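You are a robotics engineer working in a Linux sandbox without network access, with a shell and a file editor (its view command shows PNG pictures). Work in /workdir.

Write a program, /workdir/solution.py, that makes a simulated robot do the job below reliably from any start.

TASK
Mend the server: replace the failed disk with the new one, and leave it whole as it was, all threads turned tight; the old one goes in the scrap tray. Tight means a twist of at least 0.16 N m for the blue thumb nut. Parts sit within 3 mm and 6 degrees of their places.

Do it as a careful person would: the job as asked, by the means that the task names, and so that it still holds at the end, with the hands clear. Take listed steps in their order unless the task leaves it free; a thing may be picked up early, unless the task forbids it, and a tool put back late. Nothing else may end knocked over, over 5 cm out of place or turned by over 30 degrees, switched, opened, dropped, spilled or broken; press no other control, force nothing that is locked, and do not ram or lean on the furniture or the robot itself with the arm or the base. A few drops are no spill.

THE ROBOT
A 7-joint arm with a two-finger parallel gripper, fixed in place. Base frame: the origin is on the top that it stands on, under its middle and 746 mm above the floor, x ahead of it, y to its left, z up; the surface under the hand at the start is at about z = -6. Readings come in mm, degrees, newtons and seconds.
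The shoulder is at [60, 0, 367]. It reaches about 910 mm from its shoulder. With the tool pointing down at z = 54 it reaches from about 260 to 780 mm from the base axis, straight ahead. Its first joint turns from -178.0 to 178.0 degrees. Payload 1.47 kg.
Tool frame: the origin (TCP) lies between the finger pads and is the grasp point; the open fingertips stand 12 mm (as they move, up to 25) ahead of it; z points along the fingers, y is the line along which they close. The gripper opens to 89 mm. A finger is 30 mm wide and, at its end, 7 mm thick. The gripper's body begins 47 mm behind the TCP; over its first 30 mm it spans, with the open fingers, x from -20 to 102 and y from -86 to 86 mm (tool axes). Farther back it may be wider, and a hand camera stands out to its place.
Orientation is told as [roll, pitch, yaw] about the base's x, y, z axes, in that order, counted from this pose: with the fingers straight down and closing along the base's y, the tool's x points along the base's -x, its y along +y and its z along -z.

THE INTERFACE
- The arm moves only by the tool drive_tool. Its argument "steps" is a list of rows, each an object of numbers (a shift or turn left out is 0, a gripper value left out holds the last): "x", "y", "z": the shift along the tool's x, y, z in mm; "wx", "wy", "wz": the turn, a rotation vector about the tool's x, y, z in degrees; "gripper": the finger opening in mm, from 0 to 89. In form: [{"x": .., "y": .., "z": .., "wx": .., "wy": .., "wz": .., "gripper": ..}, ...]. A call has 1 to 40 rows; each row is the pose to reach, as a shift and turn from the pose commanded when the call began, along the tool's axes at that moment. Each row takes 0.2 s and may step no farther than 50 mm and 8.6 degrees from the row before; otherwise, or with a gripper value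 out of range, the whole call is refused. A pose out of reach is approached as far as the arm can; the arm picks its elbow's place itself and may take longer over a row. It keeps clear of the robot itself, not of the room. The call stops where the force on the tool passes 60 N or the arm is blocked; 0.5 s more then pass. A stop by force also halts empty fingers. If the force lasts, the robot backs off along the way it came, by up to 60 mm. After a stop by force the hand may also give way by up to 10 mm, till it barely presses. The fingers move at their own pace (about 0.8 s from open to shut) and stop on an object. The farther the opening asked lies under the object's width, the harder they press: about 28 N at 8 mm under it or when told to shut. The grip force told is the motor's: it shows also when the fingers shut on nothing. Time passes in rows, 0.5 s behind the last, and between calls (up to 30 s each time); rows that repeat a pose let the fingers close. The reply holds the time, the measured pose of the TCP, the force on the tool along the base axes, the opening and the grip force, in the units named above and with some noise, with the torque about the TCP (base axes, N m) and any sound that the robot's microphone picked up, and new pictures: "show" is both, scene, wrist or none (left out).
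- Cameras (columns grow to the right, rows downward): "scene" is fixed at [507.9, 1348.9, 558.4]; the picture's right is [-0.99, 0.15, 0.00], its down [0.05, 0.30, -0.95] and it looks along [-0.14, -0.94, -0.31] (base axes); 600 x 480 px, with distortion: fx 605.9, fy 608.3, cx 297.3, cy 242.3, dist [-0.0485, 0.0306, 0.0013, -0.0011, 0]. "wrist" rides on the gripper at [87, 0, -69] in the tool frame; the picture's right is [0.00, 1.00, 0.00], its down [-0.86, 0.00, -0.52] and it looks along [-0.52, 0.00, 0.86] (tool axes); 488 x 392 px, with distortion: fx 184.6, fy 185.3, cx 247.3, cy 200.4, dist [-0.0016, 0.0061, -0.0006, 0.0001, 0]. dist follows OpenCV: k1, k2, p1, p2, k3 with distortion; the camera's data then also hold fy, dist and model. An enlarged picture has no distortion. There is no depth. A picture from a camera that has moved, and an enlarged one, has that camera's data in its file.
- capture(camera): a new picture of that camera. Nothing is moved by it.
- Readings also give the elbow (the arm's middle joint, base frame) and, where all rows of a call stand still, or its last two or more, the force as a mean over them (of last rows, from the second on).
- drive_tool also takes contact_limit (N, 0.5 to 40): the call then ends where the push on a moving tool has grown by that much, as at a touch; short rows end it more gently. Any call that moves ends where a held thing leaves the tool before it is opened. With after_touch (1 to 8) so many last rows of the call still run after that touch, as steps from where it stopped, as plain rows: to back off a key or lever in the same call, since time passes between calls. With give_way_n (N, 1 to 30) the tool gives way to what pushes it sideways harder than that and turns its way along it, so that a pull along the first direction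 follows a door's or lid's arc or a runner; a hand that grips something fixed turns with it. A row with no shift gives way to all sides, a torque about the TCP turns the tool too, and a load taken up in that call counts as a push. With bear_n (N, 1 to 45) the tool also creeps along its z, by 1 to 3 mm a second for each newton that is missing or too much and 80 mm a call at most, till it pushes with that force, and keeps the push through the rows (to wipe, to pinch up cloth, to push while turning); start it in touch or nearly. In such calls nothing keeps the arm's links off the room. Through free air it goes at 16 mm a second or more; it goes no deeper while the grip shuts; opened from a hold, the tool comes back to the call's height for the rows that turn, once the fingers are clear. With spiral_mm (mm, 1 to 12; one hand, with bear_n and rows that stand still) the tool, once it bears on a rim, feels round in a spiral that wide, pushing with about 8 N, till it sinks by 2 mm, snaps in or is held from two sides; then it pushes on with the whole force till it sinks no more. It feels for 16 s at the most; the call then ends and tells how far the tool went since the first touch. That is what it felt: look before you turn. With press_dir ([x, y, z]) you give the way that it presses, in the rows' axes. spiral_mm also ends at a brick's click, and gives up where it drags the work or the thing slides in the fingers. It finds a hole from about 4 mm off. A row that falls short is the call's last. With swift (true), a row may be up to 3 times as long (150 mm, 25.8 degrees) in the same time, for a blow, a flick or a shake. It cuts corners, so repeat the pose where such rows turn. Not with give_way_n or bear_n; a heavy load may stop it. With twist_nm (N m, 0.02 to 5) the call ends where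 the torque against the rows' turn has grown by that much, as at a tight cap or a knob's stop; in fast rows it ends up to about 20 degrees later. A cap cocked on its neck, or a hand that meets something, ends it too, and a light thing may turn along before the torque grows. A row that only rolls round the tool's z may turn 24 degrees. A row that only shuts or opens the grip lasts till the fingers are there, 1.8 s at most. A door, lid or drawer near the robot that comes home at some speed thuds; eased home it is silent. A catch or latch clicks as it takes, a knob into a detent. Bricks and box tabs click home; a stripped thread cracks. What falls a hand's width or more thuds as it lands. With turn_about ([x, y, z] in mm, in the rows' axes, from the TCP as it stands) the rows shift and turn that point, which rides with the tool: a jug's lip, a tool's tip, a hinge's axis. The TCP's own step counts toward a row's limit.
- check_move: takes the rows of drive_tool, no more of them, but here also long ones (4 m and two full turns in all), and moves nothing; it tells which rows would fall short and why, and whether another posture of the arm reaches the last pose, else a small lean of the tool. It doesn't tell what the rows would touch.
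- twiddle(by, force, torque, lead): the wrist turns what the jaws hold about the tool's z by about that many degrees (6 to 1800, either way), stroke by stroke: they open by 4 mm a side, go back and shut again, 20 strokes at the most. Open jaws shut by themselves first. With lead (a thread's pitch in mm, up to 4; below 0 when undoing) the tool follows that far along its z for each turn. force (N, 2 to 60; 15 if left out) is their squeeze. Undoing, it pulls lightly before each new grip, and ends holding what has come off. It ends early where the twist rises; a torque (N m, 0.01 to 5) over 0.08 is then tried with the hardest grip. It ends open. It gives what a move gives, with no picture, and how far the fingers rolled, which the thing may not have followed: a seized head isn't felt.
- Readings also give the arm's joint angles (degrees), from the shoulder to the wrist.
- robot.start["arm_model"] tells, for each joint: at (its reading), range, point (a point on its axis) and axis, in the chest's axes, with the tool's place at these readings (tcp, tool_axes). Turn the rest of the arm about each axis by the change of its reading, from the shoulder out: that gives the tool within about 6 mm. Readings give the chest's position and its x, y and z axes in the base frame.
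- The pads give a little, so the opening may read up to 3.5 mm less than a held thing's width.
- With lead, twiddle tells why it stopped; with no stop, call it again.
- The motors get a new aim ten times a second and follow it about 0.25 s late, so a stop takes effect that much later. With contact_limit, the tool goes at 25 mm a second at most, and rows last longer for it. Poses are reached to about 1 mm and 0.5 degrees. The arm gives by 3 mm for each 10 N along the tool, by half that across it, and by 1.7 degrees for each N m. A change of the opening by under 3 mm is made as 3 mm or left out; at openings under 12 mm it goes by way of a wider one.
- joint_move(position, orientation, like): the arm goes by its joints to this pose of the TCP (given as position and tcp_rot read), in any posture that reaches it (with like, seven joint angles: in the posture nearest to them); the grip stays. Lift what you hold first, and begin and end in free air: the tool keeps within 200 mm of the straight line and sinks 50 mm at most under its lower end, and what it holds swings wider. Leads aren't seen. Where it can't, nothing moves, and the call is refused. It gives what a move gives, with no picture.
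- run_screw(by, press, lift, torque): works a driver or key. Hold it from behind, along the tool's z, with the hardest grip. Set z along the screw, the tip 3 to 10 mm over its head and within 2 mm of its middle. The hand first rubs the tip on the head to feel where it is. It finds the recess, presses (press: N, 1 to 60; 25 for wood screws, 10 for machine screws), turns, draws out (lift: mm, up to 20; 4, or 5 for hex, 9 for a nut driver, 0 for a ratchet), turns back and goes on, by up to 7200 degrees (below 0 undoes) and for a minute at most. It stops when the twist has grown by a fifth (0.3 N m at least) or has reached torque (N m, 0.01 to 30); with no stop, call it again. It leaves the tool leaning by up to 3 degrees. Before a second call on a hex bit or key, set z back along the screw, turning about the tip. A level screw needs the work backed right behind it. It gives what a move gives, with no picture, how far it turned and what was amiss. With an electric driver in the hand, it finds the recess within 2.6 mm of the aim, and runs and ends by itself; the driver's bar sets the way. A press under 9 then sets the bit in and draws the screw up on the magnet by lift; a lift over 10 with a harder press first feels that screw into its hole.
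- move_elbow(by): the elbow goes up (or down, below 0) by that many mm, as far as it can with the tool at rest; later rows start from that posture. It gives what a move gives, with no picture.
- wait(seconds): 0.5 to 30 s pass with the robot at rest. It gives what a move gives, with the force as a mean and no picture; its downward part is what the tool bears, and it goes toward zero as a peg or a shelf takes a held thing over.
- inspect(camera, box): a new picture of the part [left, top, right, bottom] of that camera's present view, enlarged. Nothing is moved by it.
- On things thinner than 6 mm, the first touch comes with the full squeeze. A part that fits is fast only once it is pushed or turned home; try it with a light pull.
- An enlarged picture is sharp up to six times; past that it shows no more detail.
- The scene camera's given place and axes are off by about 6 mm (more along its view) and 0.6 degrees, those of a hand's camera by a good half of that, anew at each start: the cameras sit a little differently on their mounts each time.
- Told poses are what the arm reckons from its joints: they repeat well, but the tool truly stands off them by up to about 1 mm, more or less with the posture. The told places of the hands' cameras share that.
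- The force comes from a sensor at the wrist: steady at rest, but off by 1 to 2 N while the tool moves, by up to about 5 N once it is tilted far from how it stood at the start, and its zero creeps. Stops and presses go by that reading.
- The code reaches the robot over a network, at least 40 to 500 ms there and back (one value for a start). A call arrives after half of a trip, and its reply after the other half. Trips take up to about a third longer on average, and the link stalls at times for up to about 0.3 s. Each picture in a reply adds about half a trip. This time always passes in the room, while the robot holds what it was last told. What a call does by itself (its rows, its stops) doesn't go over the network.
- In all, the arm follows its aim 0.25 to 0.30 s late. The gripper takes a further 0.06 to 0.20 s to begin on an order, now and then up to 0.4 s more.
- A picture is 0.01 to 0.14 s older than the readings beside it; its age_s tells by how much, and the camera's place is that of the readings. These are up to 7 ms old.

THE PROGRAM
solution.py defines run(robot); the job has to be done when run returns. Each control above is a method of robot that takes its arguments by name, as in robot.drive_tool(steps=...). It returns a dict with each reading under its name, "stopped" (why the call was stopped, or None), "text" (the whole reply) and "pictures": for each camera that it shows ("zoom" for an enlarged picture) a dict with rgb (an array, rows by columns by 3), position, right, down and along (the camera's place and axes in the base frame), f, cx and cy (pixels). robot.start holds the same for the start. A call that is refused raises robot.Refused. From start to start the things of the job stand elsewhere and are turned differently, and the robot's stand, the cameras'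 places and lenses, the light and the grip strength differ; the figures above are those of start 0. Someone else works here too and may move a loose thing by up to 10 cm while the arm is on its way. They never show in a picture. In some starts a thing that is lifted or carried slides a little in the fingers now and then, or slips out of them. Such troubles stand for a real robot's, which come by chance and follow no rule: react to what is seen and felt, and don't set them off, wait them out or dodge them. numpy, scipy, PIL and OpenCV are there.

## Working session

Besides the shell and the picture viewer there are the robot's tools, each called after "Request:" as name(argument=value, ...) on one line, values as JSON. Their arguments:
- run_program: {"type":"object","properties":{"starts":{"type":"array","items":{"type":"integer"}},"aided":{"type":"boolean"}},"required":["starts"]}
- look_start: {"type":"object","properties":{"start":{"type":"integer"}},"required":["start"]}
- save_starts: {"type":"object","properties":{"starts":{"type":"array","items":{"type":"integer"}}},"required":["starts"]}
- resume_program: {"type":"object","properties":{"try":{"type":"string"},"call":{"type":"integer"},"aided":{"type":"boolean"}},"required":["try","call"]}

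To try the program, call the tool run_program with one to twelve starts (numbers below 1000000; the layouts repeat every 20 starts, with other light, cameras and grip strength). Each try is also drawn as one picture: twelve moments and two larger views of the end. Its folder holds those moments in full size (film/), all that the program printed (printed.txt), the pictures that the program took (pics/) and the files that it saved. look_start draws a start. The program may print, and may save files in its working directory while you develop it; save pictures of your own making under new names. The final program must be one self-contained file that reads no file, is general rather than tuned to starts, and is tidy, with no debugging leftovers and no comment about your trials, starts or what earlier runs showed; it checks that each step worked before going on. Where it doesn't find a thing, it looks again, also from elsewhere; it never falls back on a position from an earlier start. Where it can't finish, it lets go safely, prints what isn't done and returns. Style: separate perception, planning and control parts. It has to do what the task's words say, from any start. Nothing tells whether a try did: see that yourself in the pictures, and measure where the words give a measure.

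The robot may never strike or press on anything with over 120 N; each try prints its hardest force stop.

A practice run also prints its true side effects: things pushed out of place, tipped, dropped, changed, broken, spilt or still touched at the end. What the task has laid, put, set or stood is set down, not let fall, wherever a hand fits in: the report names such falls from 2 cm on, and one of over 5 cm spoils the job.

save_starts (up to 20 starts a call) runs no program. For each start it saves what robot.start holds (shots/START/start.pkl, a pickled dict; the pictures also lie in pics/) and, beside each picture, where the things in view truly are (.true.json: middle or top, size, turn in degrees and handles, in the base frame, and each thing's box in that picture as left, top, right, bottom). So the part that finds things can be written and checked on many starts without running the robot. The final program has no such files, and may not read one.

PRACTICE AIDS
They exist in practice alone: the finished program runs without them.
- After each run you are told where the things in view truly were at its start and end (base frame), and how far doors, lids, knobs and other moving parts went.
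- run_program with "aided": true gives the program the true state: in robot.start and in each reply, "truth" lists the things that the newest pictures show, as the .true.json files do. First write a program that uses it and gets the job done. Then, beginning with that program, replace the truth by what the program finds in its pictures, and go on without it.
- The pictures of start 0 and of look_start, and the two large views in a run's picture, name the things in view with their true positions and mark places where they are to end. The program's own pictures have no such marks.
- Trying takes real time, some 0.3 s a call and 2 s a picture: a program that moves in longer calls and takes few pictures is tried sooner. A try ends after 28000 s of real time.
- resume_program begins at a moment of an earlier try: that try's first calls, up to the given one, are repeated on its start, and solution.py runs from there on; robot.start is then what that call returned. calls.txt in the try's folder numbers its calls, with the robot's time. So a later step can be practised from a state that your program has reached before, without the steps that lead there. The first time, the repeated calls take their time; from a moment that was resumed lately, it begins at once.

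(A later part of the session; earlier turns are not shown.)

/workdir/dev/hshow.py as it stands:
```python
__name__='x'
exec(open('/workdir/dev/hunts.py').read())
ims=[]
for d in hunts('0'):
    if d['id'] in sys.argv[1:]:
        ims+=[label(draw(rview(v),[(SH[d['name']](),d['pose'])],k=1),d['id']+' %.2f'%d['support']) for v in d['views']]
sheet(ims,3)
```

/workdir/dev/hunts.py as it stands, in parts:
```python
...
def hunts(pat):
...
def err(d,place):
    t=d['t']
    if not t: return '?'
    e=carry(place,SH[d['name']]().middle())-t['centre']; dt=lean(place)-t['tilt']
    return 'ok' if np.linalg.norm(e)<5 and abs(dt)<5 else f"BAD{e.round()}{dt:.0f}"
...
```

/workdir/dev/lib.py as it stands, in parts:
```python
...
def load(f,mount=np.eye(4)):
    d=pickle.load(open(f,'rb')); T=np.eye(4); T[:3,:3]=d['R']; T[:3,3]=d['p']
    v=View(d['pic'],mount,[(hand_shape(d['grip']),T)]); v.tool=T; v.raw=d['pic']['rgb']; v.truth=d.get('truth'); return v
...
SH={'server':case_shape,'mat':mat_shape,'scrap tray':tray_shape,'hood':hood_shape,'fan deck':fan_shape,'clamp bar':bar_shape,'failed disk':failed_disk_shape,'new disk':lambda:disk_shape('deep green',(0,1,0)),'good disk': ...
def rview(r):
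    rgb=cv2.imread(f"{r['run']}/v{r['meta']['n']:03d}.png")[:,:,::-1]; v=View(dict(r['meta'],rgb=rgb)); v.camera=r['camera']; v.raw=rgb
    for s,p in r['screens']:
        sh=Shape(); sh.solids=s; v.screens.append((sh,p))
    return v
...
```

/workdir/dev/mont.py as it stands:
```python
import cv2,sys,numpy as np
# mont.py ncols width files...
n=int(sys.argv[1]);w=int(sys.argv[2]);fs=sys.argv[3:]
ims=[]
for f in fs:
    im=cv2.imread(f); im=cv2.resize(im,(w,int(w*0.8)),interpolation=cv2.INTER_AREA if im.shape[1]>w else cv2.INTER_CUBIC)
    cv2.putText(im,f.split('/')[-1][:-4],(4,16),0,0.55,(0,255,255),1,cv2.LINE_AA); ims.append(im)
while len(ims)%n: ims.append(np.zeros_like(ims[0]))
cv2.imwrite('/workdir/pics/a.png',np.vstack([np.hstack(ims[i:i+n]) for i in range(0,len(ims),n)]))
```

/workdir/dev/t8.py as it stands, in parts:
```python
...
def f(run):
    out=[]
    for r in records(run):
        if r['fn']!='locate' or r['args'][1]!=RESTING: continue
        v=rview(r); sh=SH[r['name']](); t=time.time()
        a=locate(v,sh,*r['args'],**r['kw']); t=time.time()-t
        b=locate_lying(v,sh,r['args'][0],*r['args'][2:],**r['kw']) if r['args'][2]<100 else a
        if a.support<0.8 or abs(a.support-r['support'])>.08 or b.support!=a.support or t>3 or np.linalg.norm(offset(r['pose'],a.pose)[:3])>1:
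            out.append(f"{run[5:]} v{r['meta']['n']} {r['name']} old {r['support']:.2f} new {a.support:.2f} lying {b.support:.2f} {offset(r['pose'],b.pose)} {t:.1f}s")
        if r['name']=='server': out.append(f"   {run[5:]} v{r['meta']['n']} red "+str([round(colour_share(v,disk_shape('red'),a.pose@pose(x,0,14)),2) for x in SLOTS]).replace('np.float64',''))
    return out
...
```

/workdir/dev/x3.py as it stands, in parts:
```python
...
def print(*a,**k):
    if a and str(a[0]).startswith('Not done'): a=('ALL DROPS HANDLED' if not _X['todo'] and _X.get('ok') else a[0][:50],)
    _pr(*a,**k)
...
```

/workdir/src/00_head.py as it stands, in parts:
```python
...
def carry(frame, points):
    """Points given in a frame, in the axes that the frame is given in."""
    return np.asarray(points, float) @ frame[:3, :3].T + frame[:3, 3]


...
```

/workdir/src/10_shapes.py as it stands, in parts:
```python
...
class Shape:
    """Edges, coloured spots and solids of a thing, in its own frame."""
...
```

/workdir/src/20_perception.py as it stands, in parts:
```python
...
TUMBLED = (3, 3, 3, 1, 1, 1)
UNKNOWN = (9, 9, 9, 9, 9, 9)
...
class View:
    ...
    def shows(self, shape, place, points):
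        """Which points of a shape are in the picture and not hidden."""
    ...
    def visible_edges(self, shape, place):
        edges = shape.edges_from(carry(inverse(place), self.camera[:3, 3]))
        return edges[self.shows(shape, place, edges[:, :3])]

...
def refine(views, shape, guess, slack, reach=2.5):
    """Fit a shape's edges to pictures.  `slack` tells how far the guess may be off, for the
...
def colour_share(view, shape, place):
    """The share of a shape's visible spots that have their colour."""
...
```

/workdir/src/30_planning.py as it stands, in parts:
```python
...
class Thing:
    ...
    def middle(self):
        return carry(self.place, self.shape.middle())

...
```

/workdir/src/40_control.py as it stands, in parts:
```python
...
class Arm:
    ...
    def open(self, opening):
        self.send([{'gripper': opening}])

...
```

```bash
cd /workdir && python3 dev/mont.py 5 380 $(for s in $(seq 0 19); do ls shots/$s/pics/*scene.png | head -1; done); python3 - <<'E'
import json,glob,numpy as np
for s in range(20):
    T={}
    for f in sorted(glob.glob(f'shots/{s}/pics/*.true.json')):
        d=json.load(open(f)); d=d if isinstance(d,list) else d.get('things',[])
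        for t in d: T[t['name']]=t
    h=T.get('silver hood'); l=T.get('server leaflet')
    if not h or not l: print(s,'-'); continue
    a=np.radians(h['yaw']); Rm=np.array([[np.cos(a),np.sin(a)],[-np.sin(a),np.cos(a)]])
    print(s,'leaflet',(Rm@(np.array(l['centre'][:2])-h['centre'][:2])).round(),round(l['yaw']-h['yaw']),l['size'],'base',(Rm@(np.array([60,0])-h['centre'][:2])).round(),[n for n in T if n not in('silver hood','server leaflet','new disk','blue thumb nut','scrap tray','server case','small green work tray')])
E
```

```text
0 -
1 leaflet [-59. 289.] -4 [420.0, 193.0, 265.0] base [-407. -255.] []
2 leaflet [-59. 278.] 3 [420.0, 193.0, 265.0] base [ 438. -165.] []
3 -
4 -
5 -
6 -
7 -
8 leaflet [-87. 306.] -2 [420.0, 193.0, 265.0] base [-429. -181.] []
9 -
10 -
11 -
12 -
13 -
14 -
15 leaflet [ 35. 308.] 5 [420.0, 193.0, 265.0] base [ 443. -129.] []
16 -
17 leaflet [-17. 313.] -3 [420.0, 193.0, 265.0] base [ 365. -266.] []
18 leaflet [ -1. 297.] 6 [420.0, 193.0, 265.0] base [ 407. -166.] []
19 -
```

View /workdir/pics/a.png

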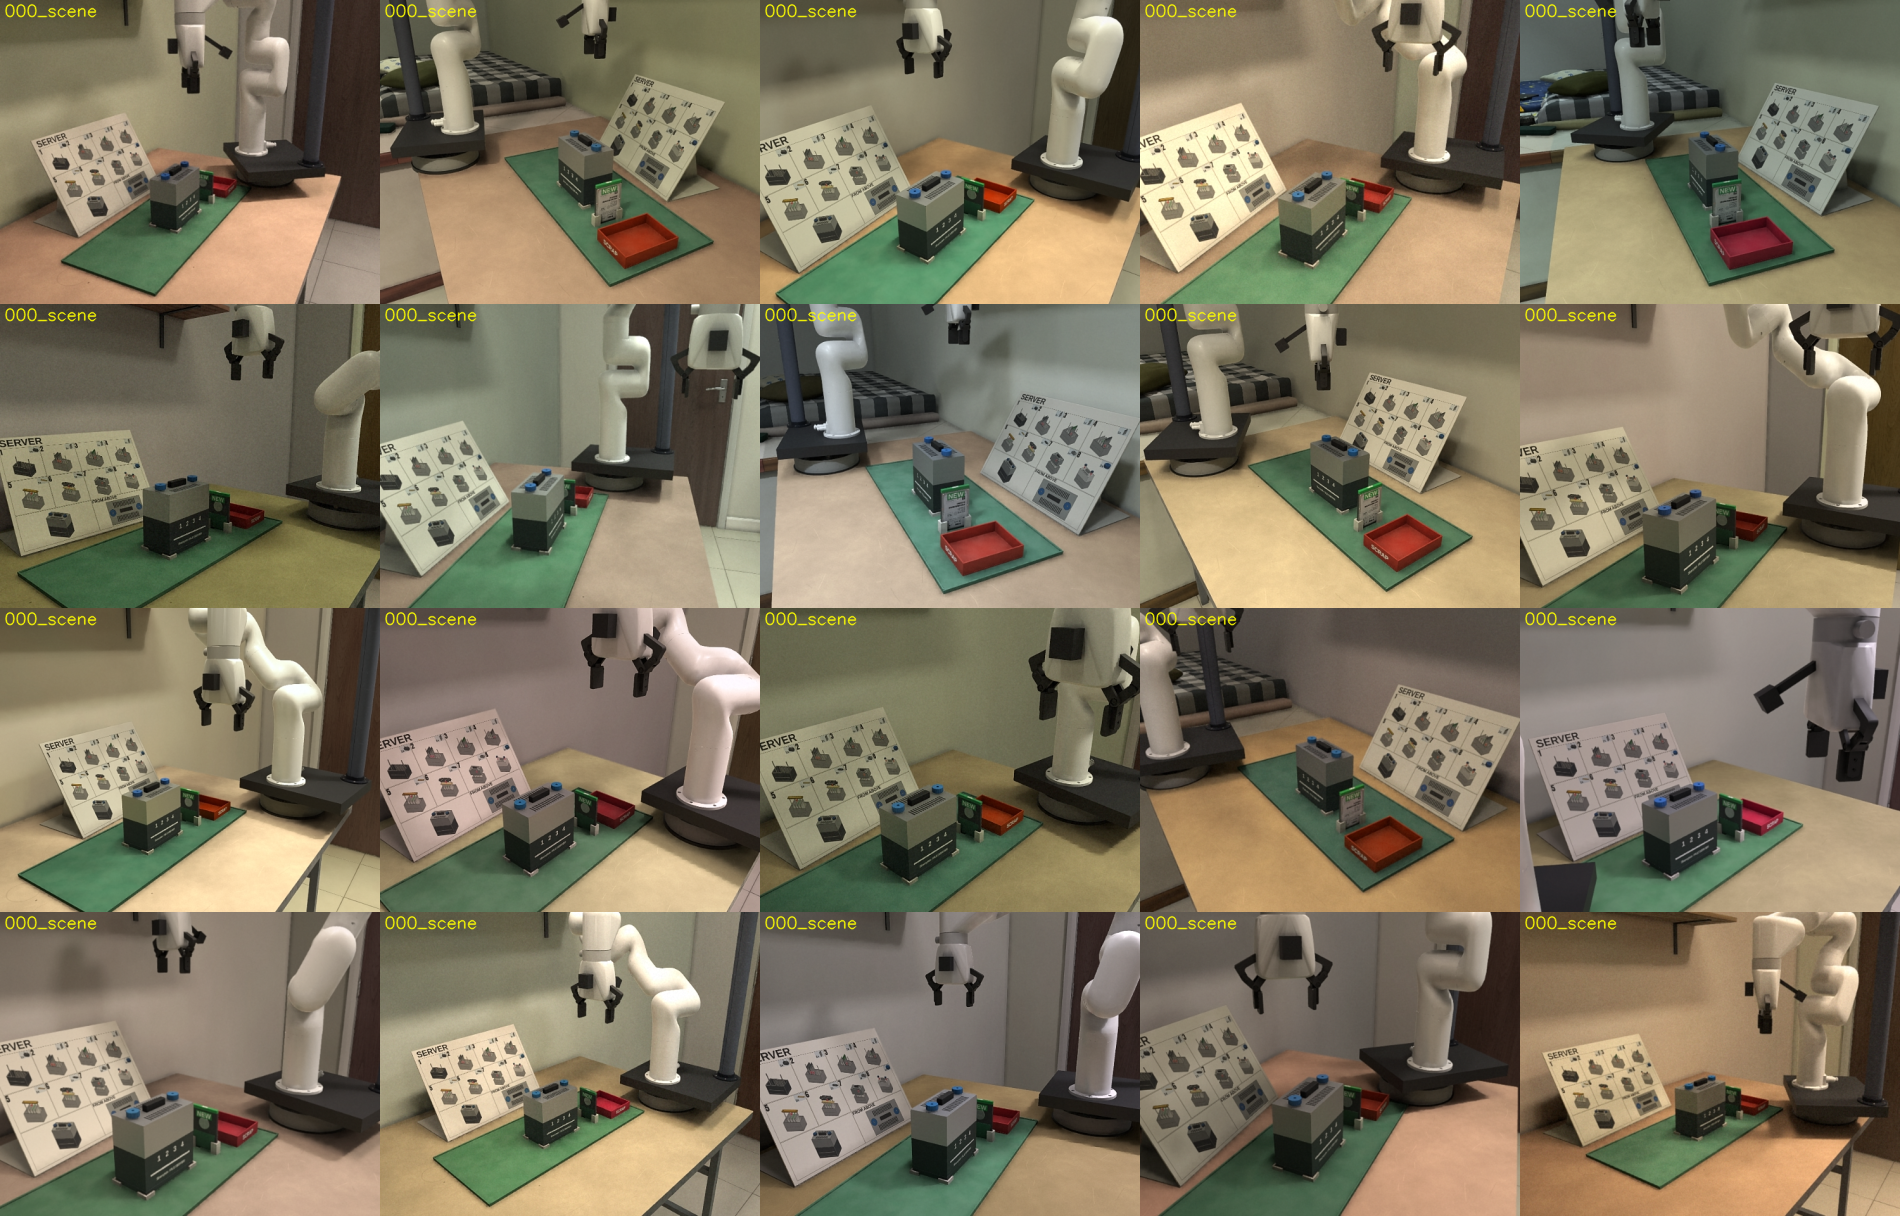

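```bash
cd /workdir && cat dev/hunts.py; for r in 025 026 027; do python3 dev/hunts.py $r; done > /tmp/h.txt; head -5 /tmp/h.txt; wc -l /tmp/h.txt; grep -n "bearing" src/*.py | cut -c1-150
```

```text
exec(open('/workdir/dev/lib.py').read())
TN={'hood':'silver hood','fan deck':'twin fan deck','clamp bar':'yellow clamp bar','failed disk':'failed disk','new disk':'new disk'}
def hunts(pat):
    out=[]
    for f in sorted(glob.glob(f'/workdir/runs/{pat}*/hunts.pkl'),key=lambda f:(f.split('/')[3][:3],int(f.split('start')[1].split('/')[0]))):
        with open(f,'rb') as o:
            while True:
                try: d=pickle.load(o)
                except EOFError: break
                d['run']=f.rsplit('/',1)[0]; d['id']=d['run'].split('/')[-1][1:3]+'.'+d['run'].split('start')[1]+'.'+str(d['views'][0]['meta']['n'])
                for v in d['views']: v['run']=d['run']
                d['t']=next((t for t in d['truth'] or [] if t.get('name')==TN.get(d['name']) and 'centre' in t),None)
                out.append(d)
    return out
def err(d,place):
    t=d['t']
    if not t: return '?'
    e=carry(place,SH[d['name']]().middle())-t['centre']; dt=lean(place)-t['tilt']
    return 'ok' if np.linalg.norm(e)<5 and abs(dt)<5 else f"BAD{e.round()}{dt:.0f}"
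if __name__=='__main__':
    for d in hunts(sys.argv[1]):
        t=d['t']; print(d['id'],d['name'][:6],'r',d['scatter'][0][2],'%.2f'%d['support'],err(d,d['pose']),t and (carry(inverse(d['server']),t['centre']).round().astype(int).tolist(),t['tilt']))
25.0.66 failed r 170 0.42 BAD[-113.  186.   -0.]-11 ([-339, -163, 5], 97)
25.0.69 failed r 190 0.57 BAD[-118.  194.   23.]-16 ([-339, -163, 5], 97)
25.0.72 failed r 20 0.31 ? None
25.0.76 failed r 170 0.42 BAD[-119.  191.   20.]-3 ([-339, -163, 5], 97)
25.0.79 failed r 190 0.57 BAD[-66. 211.  10.]-19 ([-339, -163, 5], 97)
161 /tmp/h.txt
src/00_head.py:59:def bearing(vector):
src/20_perception.py:350:        place = pose(*(one + other)[:2] / 2, rz=bearing(one - other))
src/30_planning.py:91:    away = bearing(place[:2, 3])
src/30_planning.py:115:        at = within_reach(carry(pose(*point[:2], z, rz=bearing(point)), (x, y, 0)), 370, 660)
src/30_planning.py:116:        ahead, _, up = carry(inverse(pose(*at, rz=bearing(at))), point)
src/30_planning.py:117:        yield tool_over(pose(*at), 0, bearing(at)) @ pose(ry=20 + np.degrees(np.arctan2(ahead - 70, 80 - up)))
src/30_planning.py:145:    away = bearing(stud[:2, 3])
src/40_control.py:63:        wrist += wrap(heading(start) - bearing(start[:2, 3]) - wrist)
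src/40_control.py:65:            swing = wrap(bearing(end[:2, 3]) - bearing(start[:2, 3]))
src/40_control.py:106:        away = bearing(self.tool[:2, 3])
src/50_job.py:174:        first = bearing(self.robot.start['position'])
src/50_job.py:181:            self.travel(lookout(point, 340, bearing(point)), opening=89)
src/50_job.py:190:        away = bearing(hood[:2, 3])
src/50_job.py:257:            self.travel(tool_over(pose(*point), max(self.ceiling(DOWNWARD) + 70, self.arm.aim[2, 3]), bearing(point)))
src/50_job.py:264:        return grip_choices(part, part.place, self.ground(middle), bearing(middle), obstacles)
```

```bash
cd /workdir && python3 - <<'E'
import re
from collections import defaultdict
D=defaultdict(list)
for l in open('/tmp/h.txt'):
    m=re.match(r'27\.(\S+) (.*) r (\d+) ([\d.]+) (ok|BAD|\?)',l)
    if m: D[(m[3]=='20',m[5]=='ok')].append((float(m[4]),m[1]+m[2][:2]))
for k,v in D.items():
    v.sort(); print('closer' if k[0] else 'first','ok' if k[1] else 'bad',len(v),v[:9] if k[1] else v[-9:])
E
grep "^27.20" /tmp/h.txt | cut -c1-90 | head -20
```

```text
first bad 29 [(0.56, '15.50cl'), (0.56, '18.64fa'), (0.57, '15.62cl'), (0.63, '13.60fa'), (0.64, '16.92ne'), (0.77, '17.87fa'), (0.77, '19.42cl'), (0.82, '12.108ne'), (0.95, '12.14fi')]
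closer bad 15 [(0.49, '20.73ne'), (0.5, '17.90fa'), (0.51, '20.91ne'), (0.52, '13.63fa'), (0.52, '16.89ne'), (0.52, '20.109ne'), (0.54, '18.67fa'), (0.56, '11.31ho'), (0.8, '12.17fi')]
first ok 19 [(0.71, '12.89ne'), (0.77, '17.93fa'), (0.79, '20.88ne'), (0.81, '18.70fa'), (0.81, '20.70ne'), (0.83, '15.41cl'), (0.83, '16.136fa'), (0.83, '16.98ne'), (0.83, '20.106ne')]
closer ok 18 [(0.58, '12.92ne'), (0.66, '12.98ne'), (0.68, '15.71cl'), (0.8, '19.45cl'), (0.85, '11.37ho'), (0.85, '16.101ne'), (0.88, '12.111ne'), (0.88, '13.69fa'), (0.89, '14.44cl')]
27.20.41 clamp  r 220 0.91 ok ([-138, -110, 4], 0)
27.20.44 clamp  r 20 0.99 ok ([-138, -110, 4], 0)
27.20.70 new di r 220 0.81 ok ([-151, 21, 54], 0)
27.20.73 new di r 20 0.49 BAD[ 1. -2. 15.]180 ([-151, 21, 54], 0)
27.20.76 new di r 220 0.40 BAD[160. 158. -22.]102 ([-151, 21, 54], 0)
27.20.79 new di r 220 0.30 BAD[-69.  12.  -6.]100 ([-151, 21, 54], 0)
27.20.82 new di r 220 0.40 BAD[  39. -176.  -49.]90 ([-151, 21, 54], 0)
27.20.85 new di r 220 0.38 BAD[  38. -184.  -47.]95 ([-151, 21, 54], 0)
27.20.88 new di r 220 0.79 ok ([-151, 21, 54], 0)
27.20.91 new di r 20 0.51 BAD[ 0. -1. 15.]180 ([-151, 21, 54], 0)
27.20.94 new di r 220 0.42 BAD[160. 158. -22.]102 ([-151, 21, 54], 0)
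27.20.97 new di r 220 0.34 BAD[-65.  -1. -23.]148 ([-151, 21, 54], 0)
27.20.100 new di r 220 0.43 BAD[  38. -184.  -58.]91 ([-151, 21, 54], 0)
27.20.103 new di r 220 0.00 BAD[ 304. -277.    1.]0 ([-151, 21, 54], 0)
27.20.106 new di r 220 0.83 ok ([-151, 21, 54], 0)
27.20.109 new di r 20 0.52 BAD[ 1. -1. 16.]180 ([-151, 21, 54], 0)
27.20.112 new di r 220 0.43 BAD[138. 169.  -0.]95 ([-151, 21, 54], 0)
27.20.115 new di r 220 0.32 BAD[-63.   0. -28.]138 ([-151, 21, 54], 0)
27.20.118 new di r 220 0.37 BAD[  40. -177.  -45.]90 ([-151, 21, 54], 0)
27.20.121 new di r 220 0.00 BAD[ 304. -277.    1.]0 ([-151, 21, 54], 0)
```

```bash
cd /workdir && sed -n 1,300p src/20_perception.py; cat dev/t18.py
```

```text
# ======================================================================================
# Perception: pictures in, poses out
# ======================================================================================

# Middle hue, how far the hue may be off, and least saturation.
COLOURS = {'blue': (213, 26, 0.3), 'yellow': (50, 18, 0.5), 'red': (-2, 24, 0.36),
           'green': (135, 50, 0.14), 'deep green': (130, 35, 0.32)}

# How far a thing may be from where it is expected: shifts and turns in its own axes.
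RESTING = (6, 6, 0.3, 0.1, 0.1, 6)
LOOSE = (6, 6, 5, 3, 3, 6)
TUMBLED = (3, 3, 3, 1, 1, 1)
UNKNOWN = (9, 9, 9, 9, 9, 9)
ON_STUD = (0.3, 0.3, 3, 0.3, 0.3, 0.1)
GRIPPED = (2, 0.5, 2, 0.3, 2, 0.5)
GRIPPED_ROUND = (1, 0.5, 0.7, 0.3, 1, 0.1)

LIKELY = 0.45                                # the support of a fit that is worth a closer look
CONFIRMED = 0.62                             # the least support that is believed from several sides
FOUND = 0.68                                 # the same from one side
PLAIN = 0.88                                 # the support that leaves no doubt

Fit = namedtuple('Fit', 'pose support')      # support: share of the edges that were found
Match = namedtuple('Match', 'points normals pixels weights scale')


def colour_mask(rgb, colour):
    """Which of these pixels have the named colour."""
    if colour.startswith('not '):
        return ~colour_mask(rgb, colour[4:])
    hsv = cv2.cvtColor(np.asarray(rgb, np.float32).reshape(1, -1, 3) / 255, cv2.COLOR_RGB2HSV)
    hue, saturation, value = np.moveaxis(hsv.reshape(np.shape(rgb)), -1, 0)
    if colour in ('grey', 'black'):
        return ((saturation < 0.38) | (value < 0.1)) & ((value < 0.33) | (colour == 'grey'))
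    middle, spread, least = COLOURS[colour]
    return (abs(wrap(hue - middle)) < spread) & (saturation > least) & (value > 0.07)


class View:
    """A picture with its camera; `screens` are the (shape, pose) of what may be in the way."""

    def __init__(self, picture, mount=np.eye(4), screens=()):
        self.rgb = cv2.GaussianBlur(np.asarray(picture['rgb'], np.float32), (0, 0), 0.9)
        self.focal = picture['f']
        self.centre = np.array([picture['cx'], picture['cy']]) - 0.5
        self.told = pose(*picture['position'])
        axes = np.array([picture['right'], picture['down'], picture['along']]).T
        self.told[:3, :3] = Rotation.from_matrix(axes).as_matrix()
        self.camera = self.told @ mount
        self.screens = list(screens)

    def pixels(self, local):
        """Where points given in the camera's frame show."""
        return self.centre + self.focal * local[..., :2] / np.maximum(local[..., 2:], 1.0)

    def project(self, points):
        return self.pixels(carry(inverse(self.camera), points))

    def on_level(self, pixels, z):
        """The points at this height that show at these pixels."""
        flat = (np.atleast_2d(pixels) - self.centre) / self.focal
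        rays = np.c_[flat, np.ones(len(flat))] @ self.camera[:3, :3].T
        eye = self.camera[:3, 3]
        return eye + rays * (z - eye[2]) / np.minimum(rays[:, 2:], -1e-3)

    def holds(self, pixels):
        return ((pixels > 2) & (pixels < np.array(self.rgb.shape[1::-1]) - 3)).all(-1)

    def sample(self, pixels, image=None):
        """The picture's values (or those of an image like it) at a table of pixels."""
        pixels = np.asarray(pixels, np.float32)
        border = cv2.BORDER_REPLICATE if image is None else cv2.BORDER_CONSTANT
        return cv2.remap(self.rgb if image is None else image, pixels, None, cv2.INTER_LINEAR,
                         borderMode=border)

    def shows(self, shape, place, points):
        """Which points of a shape are in the picture and not hidden."""
        eye, world = self.camera[:3, 3], carry(place, points)
        seen = self.holds(self.project(world)) & ~shape.hides(points, carry(inverse(place), eye), -0.15)
        lifted = world + 3 * unit(eye - world)       # clear of whatever the thing lies on
        for other, where in self.screens:
            if other is not shape:
                back = inverse(where)
                seen &= ~other.hides(carry(back, lifted), carry(back, eye), 0.8)
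        return seen

    def grain(self, blur):
        """The way that edges run at each pixel, as cosine and sine of twice their angle."""
        across, down = (cv2.Sobel(self.rgb, -1, *order) / (8 * (self.rgb.mean(2, keepdims=True) + 40))
                        for order in ((1, 0), (0, 1)))
        power = (across ** 2 + down ** 2).sum(2, keepdims=True)
        field = np.dstack([(across ** 2 - down ** 2).sum(2), (2 * across * down).sum(2)])
        field = cv2.GaussianBlur(field / (power + 0.03 ** 2), (0, 0), blur) * max(1.0, blur / 1.5)
        return field / np.maximum(1, np.linalg.norm(field, axis=2, keepdims=True))

    def visible_edges(self, shape, place):
        edges = shape.edges_from(carry(inverse(place), self.camera[:3, 3]))
        return edges[self.shows(shape, place, edges[:, :3])]

    def trace(self, edges, place):
        """Pixels, inward normals and pixels per mm of a shape's edges."""
        frame = inverse(self.camera) @ place
        local = carry(frame, edges[:, :3])
        pixels = self.pixels(local)
        along = unit(self.pixels(carry(frame, edges[:, :3] + 0.1 * edges[:, 3:6])) - pixels)
        inward = self.pixels(carry(frame, edges[:, :3] + 0.1 * edges[:, 6:9])) - pixels
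        normals = along[:, ::-1] * (1, -1)
        normals[(normals * inward).sum(1) < 0] *= -1
        return pixels, normals, self.focal / np.maximum(local[:, 2], 1.0)


def match_edges(view, edges, place, reach):
    """For each edge point, the likeliest edge in the picture within about `reach` mm across it."""
    pixels, normals, scale = view.trace(edges, place)
    span = np.maximum(reach * scale, 1.5)
    steps = np.arange(-int(span.max()) - 3, int(span.max()) + 4)
    line = pixels[:, None] + steps[:, None] * normals[:, None]
    aside = (normals[:, ::-1] * (1, -1))[:, None]
    profile = np.mean([view.sample(line + k * aside) for k in (-1.5, 0, 1.5)], axis=0)
    slope = np.gradient(profile, axis=1) / (profile.mean((1, 2), keepdims=True) + 40)
    change = edges[:, None, 9:]
    strength = np.where(change.any(2), (slope * change).sum(2), np.linalg.norm(slope, axis=2)).clip(0)
    left, middle, right = strength[:, :-2], strength[:, 1:-1], strength[:, 2:]
    at = steps[1:-1] + (0.5 * (right - left) / np.maximum(2 * middle - left - right, 1e-9)).clip(-1, 1)
    sharp = np.linalg.norm(slope - cv2.blur(slope, (13, 1)), axis=2)[:, 1:-1] > 0.012    # unlike a shadow's
    clear = ((middle >= left) & (middle > right) & (middle > 0.018) & sharp) * middle / (middle + 0.05)
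    merit = clear * (1 - (at / (1.3 * span[:, None])) ** 2).clip(0)
    best = np.arange(len(edges)), merit.argmax(1)
    weights = clear[best] * (merit[best] > 0)
    return Match(edges[:, :3], normals, pixels + at[best][:, None] * normals, weights, scale)


def misfit(view, match, frame):
    """How far (mm) each edge lies from its match, with the shape at `frame` before the camera."""
    return ((view.pixels(carry(frame, match.points)) - match.pixels) * match.normals).sum(1) / match.scale


def worth(pixels, scale):
    """How much each edge point counts: those that crowd on one spot of a picture share it."""
    cells = pixels // (3 * np.median(scale)) @ (1, 1e4)
    _, which, crowd = np.unique(cells, return_inverse=True, return_counts=True)
    return 1 / crowd[which]


def refine(views, shape, guess, slack, reach=2.5):
    """Fit a shape's edges to pictures.  `slack` tells how far the guess may be off, for the
    three shifts and three turns in the shape's own axes."""
    def errors(place):
        return np.concatenate([misfit(view, match, inverse(view.camera) @ place) for view, match in matches])

    place, stiffness = guess, np.diag(1 / np.square([*slack[:5], slack[5] if shape.period else 0.01]))
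    for width in (reach, reach, 0.6 * reach, 1.0, 0.7, 0.6):
        visible = [(view, view.visible_edges(shape, place)) for view in views]
        matches = [(view, match_edges(view, edges, place, width)) for view, edges in visible if len(edges) >= 12]
        if not matches:
            return Fit(guess, 0.0)
        clearness = np.concatenate([match.weights for _, match in matches])
        width = max(width, 1.2 / np.median(matches[0][1].scale))
        for _ in range(3):
            error = errors(place)
            slopes = np.array([errors(place @ step) - error for step in NUDGES]).T / NUDGE
            weights = clearness / (1 + (error / (0.4 * width)) ** 2) * 1500 / len(error)
            pull = slopes.T @ (weights * error) + stiffness @ offset(guess, place)
            place = place @ pose(*-np.linalg.solve(slopes.T * weights @ slopes + stiffness, pull))
    found = (clearness > 0) & (abs(errors(place)) < 0.8 * width)
    return Fit(place, np.average(found, weights=np.concatenate([worth(m.pixels, m.scale) for _, m in matches])))


NUDGE = 0.01
NUDGES = [pose(*step) for step in NUDGE * np.eye(6)]


def colour_share(view, shape, place):
    """The share of a shape's visible spots that have their colour."""
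    hits = []
    for colour, points in shape.spots:
        points = points[view.shows(shape, place, points)]
        if len(points):
            hits.extend(colour_mask(view.sample(view.project(carry(place, points))[None]), colour)[0])
    return np.mean(hits) if hits else 1.0


def search(view, shape, guess, radius, turn, count=6):
    """The likeliest poses of a shape within this distance and turn of a guess, at its height."""
    low, high = shape.bounds()
    scale = view.focal / np.linalg.norm(carry(guess, (0, 0, high[2])) - view.camera[:3, 3])
    step = max(min(radius / 12, 2.0), 1.2 / scale)
    grain = view.grain(0.7 * step * scale)
    masks = {colour: colour_mask(view.rgb, colour).astype(np.float32) for colour, _ in shape.spots}
    turn = min(turn, shape.period / 2)
    angles = np.linspace(-turn, turn, 1 + 2 * int(np.radians(turn) * max(high[:2]) / (1.5 * step) + 0.5))
    tiles = int(np.ceil(radius / 40))
    centres = (2 * np.arange(tiles) + 1 - tiles) * radius / tiles
    fine = np.arange(-radius / tiles, radius / tiles, step)
    shifts = np.array([(x, y, 0) for x, y in product(fine, fine)])
    moved = (shifts @ view.camera[:3, :3])[:, None].astype(np.float32)
    ranked = []
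    for x, y, angle in product(centres, centres, angles):
        place = pose(*guess[:3, 3] + (x, y, 0), rz=angle) @ pose(*-guess[:3, 3]) @ guess
        frame = inverse(view.camera) @ place
        tint = sum(view.sample(view.pixels(carry(frame, points) + moved), masks[colour]).mean(1)
                   for colour, points in shape.spots) / max(len(shape.spots), 1)
        if tiles > 1 and shape.spots and tint.max() < 0.2:
            continue
        eye = inverse(frame)[:3, 3]
        edges = shape.edges_from(eye)
        edges = edges[~shape.hides(edges[:, :3], eye, -0.15)]
        edges = edges[np.linspace(0, len(edges) - 1, min(len(edges), 110)).astype(int)]
        normals = view.trace(edges, place)[1]
        doubled = np.c_[normals[:, 0] ** 2 - normals[:, 1] ** 2, 2 * normals[:, 0] * normals[:, 1]]
        met = view.sample(view.pixels(carry(frame, edges[:, :3]).astype(np.float32) + moved), grain)
        score = met.reshape(len(shifts), -1) @ doubled.ravel() / len(edges) + 0.4 * tint
        ranked += [(score[k], pose(*shifts[k]) @ place) for k in np.argsort(-score)[:12]]
    chosen = []
    for _, place in sorted(ranked, key=lambda entry: -entry[0]):
        if all(np.linalg.norm(carry(place, low) - carry(other, low)) > 2.5 * step for other in chosen):
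            chosen.append(place)
            if len(chosen) == count:
                break
    return chosen


def best_of(fits):
    return max(fits, key=lambda fit: fit.support)


def locate(view, shape, guess, slack, radius=8, turn=6):
    """The best fit of a shape near a guess.  The wider the search, the more its colour counts."""
    def fitted(start):
        place, support = refine([view], shape, start, slack)
        return Fit(place, support * min(1.0, (0.4 if radius > 12 else 0.8) + colour_share(view, shape, place)))

    fit = best_of(map(fitted, [guess] + (search(view, shape, guess, radius, turn) if radius else [])))
    return best_of([fit] + [fitted(fit.pose @ alias) for alias in shape.aliases])


def locate_among(view, shape, guesses, slack, radius, turn):
    """The best fit near any of the guesses; one that lies askew to them has to be clearly better."""
    fit = best_of(locate(view, shape, guess, slack, radius, turn) for guess in guesses)
    if fit.support >= PLAIN:
        return fit
    askew = locate(view, shape, fit.pose, LOOSE)
    return askew if askew.support > fit.support + 0.1 else fit


def likeness(view, shape, places, blur):
    """How well a picture, blurred by so many mm, shows a shape at each of many poses."""
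    def spread(points):
        """Rays and pixels of points at each pose, and whether they face the camera."""
        local = turns @ points.T.astype(np.float32) + shifts
        rays = local[:, :2] / np.maximum(local[:, 2:], 1)
        pixels = rays.transpose(0, 2, 1) * np.float32(view.focal) + view.centre.astype(np.float32)
        return rays, pixels, np.array([~shape.hides(points, middle + 400 * way, -0.15) for way in ways])[nearest]

    frames, middle = (inverse(view.camera) @ places).astype(np.float32), shape.middle()
    turns, shifts = frames[:, :3, :3], frames[:, :3, 3:]
    ways = unit(np.array([way for way in product((-3, -1, 0, 1, 3), repeat=3) if 3 in np.abs(way)]))
    nearest = (np.einsum('nij,ni->nj', turns, turns @ middle + shifts[..., 0]) @ ways.T).argmin(1)
    sigma = max(0.7 * blur * view.focal / np.median(abs(shifts[:, 2])), 0.5)

    count = int(min(len(shape.edges), 60 + 300 / blur ** 2))
    edges = shape.edges[np.linspace(0, len(shape.edges) - 1, count).astype(int)].astype(np.float32)
    rays, pixels, facing = spread(edges[:, :3])
    along = turns @ edges[:, 3:6].T
    across, down = (along[:, :2] - rays * along[:, 2:]).transpose(1, 0, 2)
    length = np.hypot(across, down) + 1e-6
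    grain = view.sample(pixels, view.grain(sigma))
    met = (grain[..., 0] * (down ** 2 - across ** 2) - grain[..., 1] * 2 * across * down) / length
    shares = edges[:, 3:6] ** 2
    weights = facing * (shares @ (1 / (shares.mean(0) + 0.05)))      # edges along x, y and z count alike
    score = (met * weights).sum(1) / ((length * weights).sum(1) + count / 2)

    hits, spots = 0, 1
    for colour, points in shape.spots:
        _, pixels, facing = spread(points)
        mask = cv2.GaussianBlur(colour_mask(view.rgb, colour).astype(np.float32), (0, 0), sigma)
        hits, spots = hits + (view.sample(pixels, mask) * facing).sum(1), spots + facing.sum(1)
    return score + 0.4 * hits / spots


def sift(views, shape, places, count=20):
    """The likeliest few poses, found by thinning out many and shaking the rest ever more finely."""
    def scores(places, blur):
        seen = np.any([view.shows(Shape(), np.eye(4), (places @ middle)[:, :3, 3]) for view in views], axis=0)
        return seen * np.concatenate([sum(likeness(view, shape, some, blur) for view in views)
                                      for some in np.array_split(places, len(places) // 30000 + 1)])

    random, middle, brood = np.random.default_rng(0), pose(*shape.middle()), 12
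    score = scores(places, 7)
    for blur, keep in zip(np.geomspace(7, 1, 14), np.geomspace(4800, 120, 14).astype(int)):
        steps = random.normal(0, 0.6 * blur, (keep * brood, 6)) * random.integers(0, 2, (keep * brood, 6))
        steps[::brood] = 0
        places = places[np.argsort(-score)[:keep]].repeat(brood, 0) @ middle @ poses(steps) @ inverse(middle)
        score = scores(places, blur).reshape(keep, brood)
        places, score = places[brood * np.arange(keep) + score.argmax(1)], score.max(1)
    chosen, corners = [], shape.bounds()
    for place in places[np.argsort(-score)]:
        if all(abs(carry(place, corners) - carry(other, corners)).max() > 6 for other in chosen):
            chosen.append(place)
    return chosen[:count]
__name__='x'
exec(open('/workdir/dev/hunts.py').read())
import os
cv2.setNumThreads(1)
D=[d for d in hunts('0') if d['id'] in sys.argv[1:]]
k=1 if os.fork()==0 else 0
for d in D[k::2]:
    shape=SH[d['name']](); a,kw=d['scatter']; views=[rview(v) for v in d['views']]; t=time.time()
    f=locate_anywhere(views,shape,scatter(shape,*a,**kw))
    print(d['id'],d['name'][:6],'r',a[2],'%.2f->%.2f'%(d['support'],f.support),err(d,f.pose),'vis',[round(len(v.visible_edges(shape,f.pose))/len(shape.edges),2) for v in views],'%.0fs'%(time.time()-t),flush=True)
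if not k: os.wait()
```

```bash
cd /workdir && sed -n 300,391p src/20_perception.py; nproc
```

```text
    return chosen[:count]


def locate_anywhere(views, shape, places):
    """The best fit of a shape to several pictures, out of a great many poses."""
    def weighed(start):
        place = refine(views, shape, start, UNKNOWN, 4).pose
        traces = [view.trace(np.vstack([shape.edges[0], view.visible_edges(shape, place)]), place) for view in views]
        counts = [worth(pixels, scale).sum() for pixels, _, scale in traces]
        supports = [refine([view], shape, place, TUMBLED, 1.5).support * min(1, 0.5 + colour_share(view, shape, place))
                    for view in views]
        support = np.average(supports, weights=counts) * min(1, np.mean(counts) / (0.18 * len(shape.edges)))
        return (support - 0.45) * np.sqrt(sum(counts)), Fit(place, support)

    def best(starts):
        return max(map(weighed, starts), key=lambda entry: entry[0])[1]

    place = best(sift(views, shape, places)).pose
    return best([place] + [place @ alias for alias in shape.aliases])


def calibrate(views, shape, places):
    """How the hand camera truly sits on its mount, from views of one thing that stood still.
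    Gives the correction, the thing's pose and the misfit that is left (mm)."""
    matches = [match_edges(view, view.visible_edges(shape, place), place, 0.6)
               for view, place in zip(views, places)]

    def errors(change):
        mount, place = pose(*change[:6]), places[-1] @ pose(*change[6:])
        return np.concatenate([misfit(view, match, inverse(view.told @ mount) @ place) * np.sqrt(match.weights)
                               for view, match in zip(views, matches)] + [change[:3] / 8, change[3:6]])

    best = least_squares(errors, np.zeros(12))
    return pose(*best.x[:6]), places[-1] @ pose(*best.x[6:]), np.std(best.fun)


def spot_server(view):
    """Poses of the server that pairs of blue nuts over a green mat suggest, likeliest first."""
    count, _, stats, centres = cv2.connectedComponentsWithStats(colour_mask(view.rgb, 'blue').astype(np.uint8))
    eye, height = view.camera[:3, 3], NUT_SEAT + 10
    blobs = []
    for k in range(1, count):
        point = view.on_level(centres[k], height)[0]
        size = np.sqrt(stats[k, cv2.CC_STAT_AREA]) * ((point - eye) @ view.camera[:3, 2]) / view.focal
        if 9 < size < 36:
            blobs.append((point, size))
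    around = np.array([(x, y, 0) for x in range(-200, 201, 40) for y in (-100, -70, 70, 100)])
    ranked = []
    for (one, size), (other, other_size) in combinations(blobs, 2):
        apart = abs(np.linalg.norm(one - other) - (STUDS[1] - STUDS[0]))
        place = pose(*(one + other)[:2] / 2, rz=bearing(one - other))
        if apart < 35 and 300 < np.hypot(*place[:2, 3]) < 760:
            green = colour_mask(view.sample(view.project(carry(place, around))[None]), 'green').mean()
            if green > 0.25:
                ranked.append((apart / 20 + abs(size - other_size) / 8 - 3 * green, place))
    return [place for _, place in sorted(ranked, key=lambda entry: entry[0])]


def locate_hood(view, server):
    """The hood of a roughly known server, while neither its height nor the camera is sure."""
    shape, slack = hood_shape(), (9, 9, 9, 1, 1, 4)
    fit = best_of(locate(view, shape, server @ pose(z=HOOD_SEAT + rise), slack, 16, 5) for rise in range(-20, 21, 8))
    return locate(view, shape, fit.pose, slack)


def locate_held(view, shape, guess, tool):
    """The fit of a shape between the fingers, where it may have slid or swivelled."""
    slack = GRIPPED if shape.period else GRIPPED_ROUND
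    fit = refine([view], shape, guess, slack)
    if fit.support >= PLAIN:
        return fit
    pivot = tool @ pose(z=15)
    slid = [pivot @ pose(x, 0, z, ry=turn) @ inverse(pivot) @ guess
            for x, z, turn in product((-5, 0, 5), (-3, 0, 3, 6, 9), (-10, -5, 0, 5, 10))]
    best = best_of(refine([view], shape, start, GRIPPED) for start in slid + [guess @ alias for alias in shape.aliases])
    return refine([view], shape, best.pose, GRIPPED) if best.support > fit.support + 0.05 else fit


def clutter(view, points):
    """Which of these points of a plain top are unlike the rest in colour or brightness."""
    rgb = view.sample(view.project(points)[None])[0] + 10
    seen = view.shows(Shape(), np.eye(4), points)
    ratio = np.log(rgb / np.median(rgb[seen] if seen.any() else rgb, axis=0))
    return seen & ((abs(ratio.mean(1)) > 0.8) | (np.ptp(ratio, axis=1) > 0.35))


def failed_slots(view, server):
    """The slots whose disk has a red cap."""
    shares = [colour_share(view, disk_shape('red'), server @ pose(x, 0, DISK_SEAT)) for x in SLOTS]
    return [x for x, share in zip(SLOTS, shares) if share > max(0.3, 0.6 * max(shares))]


2
```

```bash
cd /workdir && cat > dev/t19.py <<'E'
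__name__='x'
exec(open('/workdir/dev/hunts.py').read())
for d in [d for d in hunts('0') if d['id'] in sys.argv[1:]]:
    shape=SH[d['name']](); a,kw=d['scatter']; views=[rview(v) for v in d['views']]
    for nm,start in (('last',a[0]),('got',d['pose'])):
        place=refine(views,shape,start,UNKNOWN,4).pose
        print(d['id'],nm,err(d,place),[(round(refine([v],shape,place,TUMBLED,1.5).support,2),round(colour_share(v,shape,place),2),round(len(v.visible_edges(shape,place))/len(shape.edges),2),bool(v.shows(Shape(),np.eye(4),carry(place,shape.middle())[None])[0])) for v in views])
E
python3 dev/t19.py 27.20.73 27.15.44 27.11.31 27.12.92 27.13.63 27.18.67 | sed 's/np.float64//g'; python3 dev/hshow.py 27.20.73 27.15.44
```

```text
27.11.31 last BAD[-101.  168.    4.]16 [((0.38), (1.0), 0.22, False), ((0.54), (1.0), 0.11, False), ((0.65), (1.0), 0.2, True)]
27.11.31 got BAD[-108.  170.    9.]23 [((0.93), (1.0), 0.12, False), ((0.47), (1.0), 0.06, False), ((1.0), (1.0), 0.1, True)]
27.12.92 last ok [((0.79), (1.0), 0.54, True), ((0.52), (1.0), 0.62, True), ((0.56), (0.33), 0.66, True)]
27.12.92 got ok [((0.79), (1.0), 0.54, True), ((0.49), (1.0), 0.62, True), ((0.56), (0.33), 0.66, True)]
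27.13.63 last ? [((0.66), (0.6), 0.5, True), ((0.67), (0.6), 0.5, True), ((0.22), (0.6), 0.6, True)]
27.13.63 got ? [((0.4), (0.6), 0.63, True), ((0.47), (0.8), 0.54, True), ((0.62), (0.6), 0.53, True)]
27.15.44 last ok [((0.9), (1.0), 0.52, True), ((0.79), (1.0), 0.48, True), ((0.96), (1.0), 0.48, True)]
27.15.44 got BAD[-0.  1. -3.]14 [((0.68), (1.0), 0.52, True), ((0.45), (1.0), 0.52, True), ((0.57), (1.0), 0.48, True)]
27.18.67 last ? [((0.69), (1.0), 0.35, False), ((0.59), (1.0), 0.26, False), ((0.31), (1.0), 0.27, False)]
27.18.67 got ? [((0.83), (1.0), 0.44, True), ((0.59), (1.0), 0.34, True), ((0.38), (0.67), 0.35, False)]
27.20.73 last ok [((0.78), (1.0), 0.54, True), ((0.73), (1.0), 0.6, True), ((0.51), (0.95), 0.66, True)]
27.20.73 got BAD[ 1. -2. 15.]180 [((0.58), (1.0), 0.44, True), ((0.42), (1.0), 0.51, True), ((0.45), 1.0, 0.52, True)]
```

View /workdir/pics/a.png

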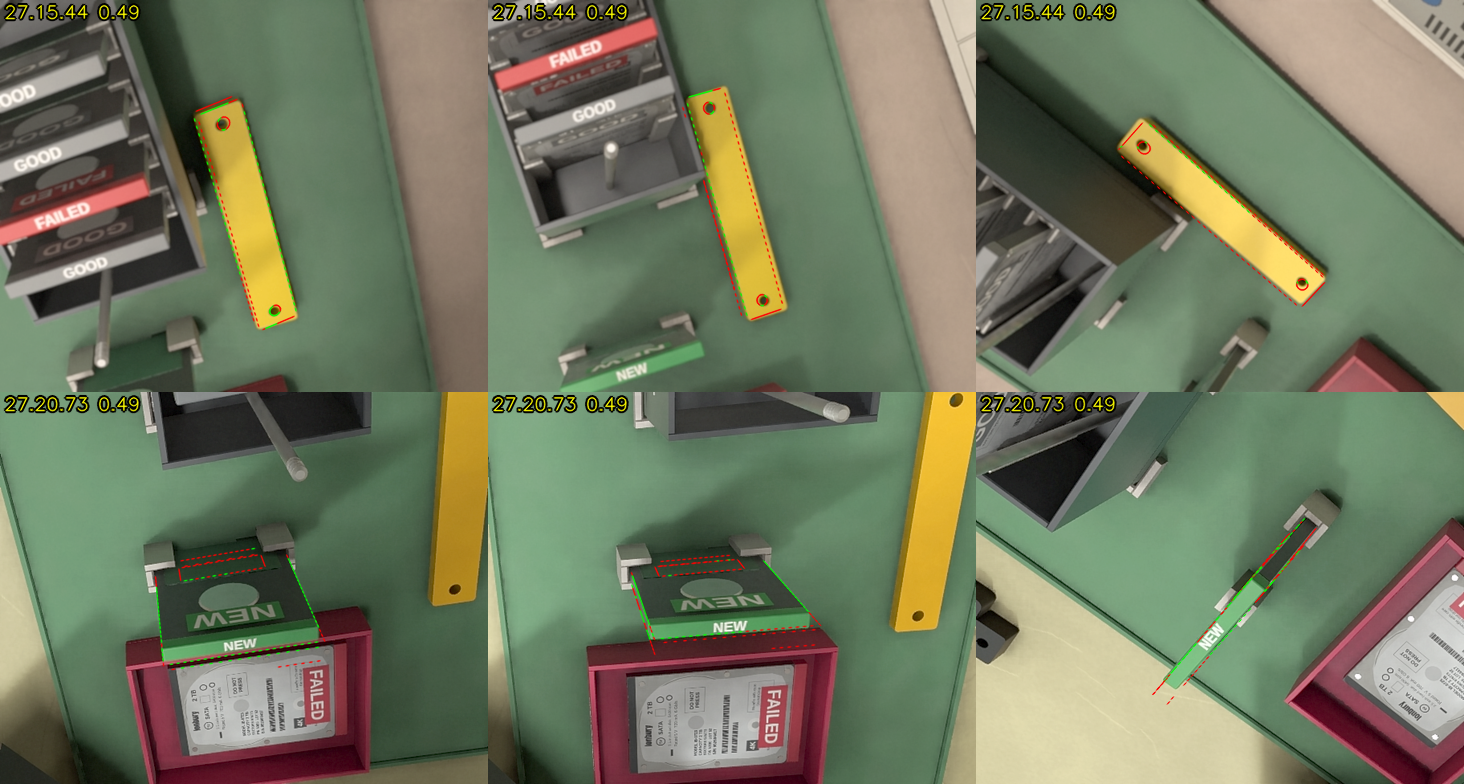

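```bash
cd /workdir && rm -rf /tmp/src_ctx6 && cp -r src /tmp/src_ctx6 && cat dev/ed.py && grep -n "def mat_shape" -A14 src/10_shapes.py && grep -n "def block_shape" -A10 src/10_shapes.py && grep -n "def hull" -A10 src/10_shapes.py && grep -n "reaches\|bearing\|np.hypot(\*.*\[:2, 3\])" src/*.py | cut -c1-160
```

```text
def edit(p,*pairs):
    s=open(p).read()
    for t in pairs:
        assert t[0] in s,t[0]
        if len(t)==2: s=s.replace(*t)
        else:
            i=s.index(t[0]); j=s.index(t[1],i); s=s[:i]+t[2]+s[j:]
    open(p,'w').write(s)
H,S,P,L,C,J=['/workdir/src/'+n+'.py' for n in ('00_head','10_shapes','20_perception','30_planning','40_control','50_job')]
238:def mat_shape():
239-    shape = Shape()
240-    shape.box(0, 0, 660, 280, -MAT_HEIGHT, 0)
241-    shape.rectangle(0, 0, 0, 660, 280, step=12)
242-    shape.paint('green', np.arange(-315, 316, 70), (-125, 125), [0])
243-    return shape
244-
245-
246-def block_shape(*boxes):
247-    """Something that is only ever in the way."""
248-    shape = Shape()
249-    for box in boxes:
250-        shape.box(*box)
251-    return shape
252-
246:def block_shape(*boxes):
247-    """Something that is only ever in the way."""
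248-    shape = Shape()
249-    for box in boxes:
250-        shape.box(*box)
251-    return shape
252-
253-
254-def stand_shape():
255-    return block_shape((0, -31, 20, 18, 0, 28), (0, 31, 20, 18, 0, 28))
256-
66:    def hull(self):
67-        """The box around the shape, as a shape."""
68-        shape = Shape()
69-        shape.solids = [(*self.bounds(), False)]
70-        return shape
71-
72-    def edges_from(self, eye):
73-        """All edges, with the outlines of the cylinders as they show from this point."""
74-        outlines = Shape()
75-        for x, y, radius, z0, z1 in self.posts:
76-            toward = np.array([eye[0] - x, eye[1] - y, 0.0])
src/00_head.py:59:def bearing(vector):
src/20_perception.py:350:        place = pose(*(one + other)[:2] / 2, rz=bearing(one - other))
src/20_perception.py:351:        if apart < 35 and 300 < np.hypot(*place[:2, 3]) < 760:
src/30_planning.py:91:    away = bearing(place[:2, 3])
src/30_planning.py:115:        at = within_reach(carry(pose(*point[:2], z, rz=bearing(point)), (x, y, 0)), 370, 660)
src/30_planning.py:116:        ahead, _, up = carry(inverse(pose(*at, rz=bearing(at))), point)
src/30_planning.py:117:        yield tool_over(pose(*at), 0, bearing(at)) @ pose(ry=20 + np.degrees(np.arctan2(ahead - 70, 80 - up)))
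src/30_planning.py:145:    away = bearing(stud[:2, 3])
src/30_planning.py:183:    """How far down each solid of the bodies reaches."""
src/40_control.py:63:        wrist += wrap(heading(start) - bearing(start[:2, 3]) - wrist)
src/40_control.py:65:            swing = wrap(bearing(end[:2, 3]) - bearing(start[:2, 3]))
src/40_control.py:106:        away = bearing(self.tool[:2, 3])
src/40_control.py:112:    def reaches(self, path):
src/50_job.py:63:        return np.hypot(*miss[:2, 3]) < 2.5 and -2.5 < miss[2, 3] < rise + 2.5 and max(lean(miss), abs(turn)) < 4
src/50_job.py:174:        first = bearing(self.robot.start['position'])
src/50_job.py:181:            self.travel(lookout(point, 340, bearing(point)), opening=89)
src/50_job.py:190:        away = bearing(hood[:2, 3])
src/50_job.py:242:        if np.hypot(*(target - here)[:2, 3]) < 10 and np.linalg.norm(offset(here, target)[3:]) < 10:
src/50_job.py:257:            self.travel(tool_over(pose(*point), max(self.ceiling(DOWNWARD) + 70, self.arm.aim[2, 3]), bearing(point)))
src/50_job.py:264:        return grip_choices(part, part.place, self.ground(middle), bearing(middle), obstacles)
src/50_job.py:270:            if (grip.plain or not part.mounted) and self.arm.reaches([self.overhead(near), near, tool]):
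src/50_job.py:603:        for last_tilt, side in product((8, 20, 30), (-1, 1) if np.hypot(*self.tray.place[:2, 3]) > 500 else (1, -1)):
src/50_job.py:605:            if arm.reaches([raised(path[0], 190), path[0], path[len(path) // 2], path[-1]]):
```

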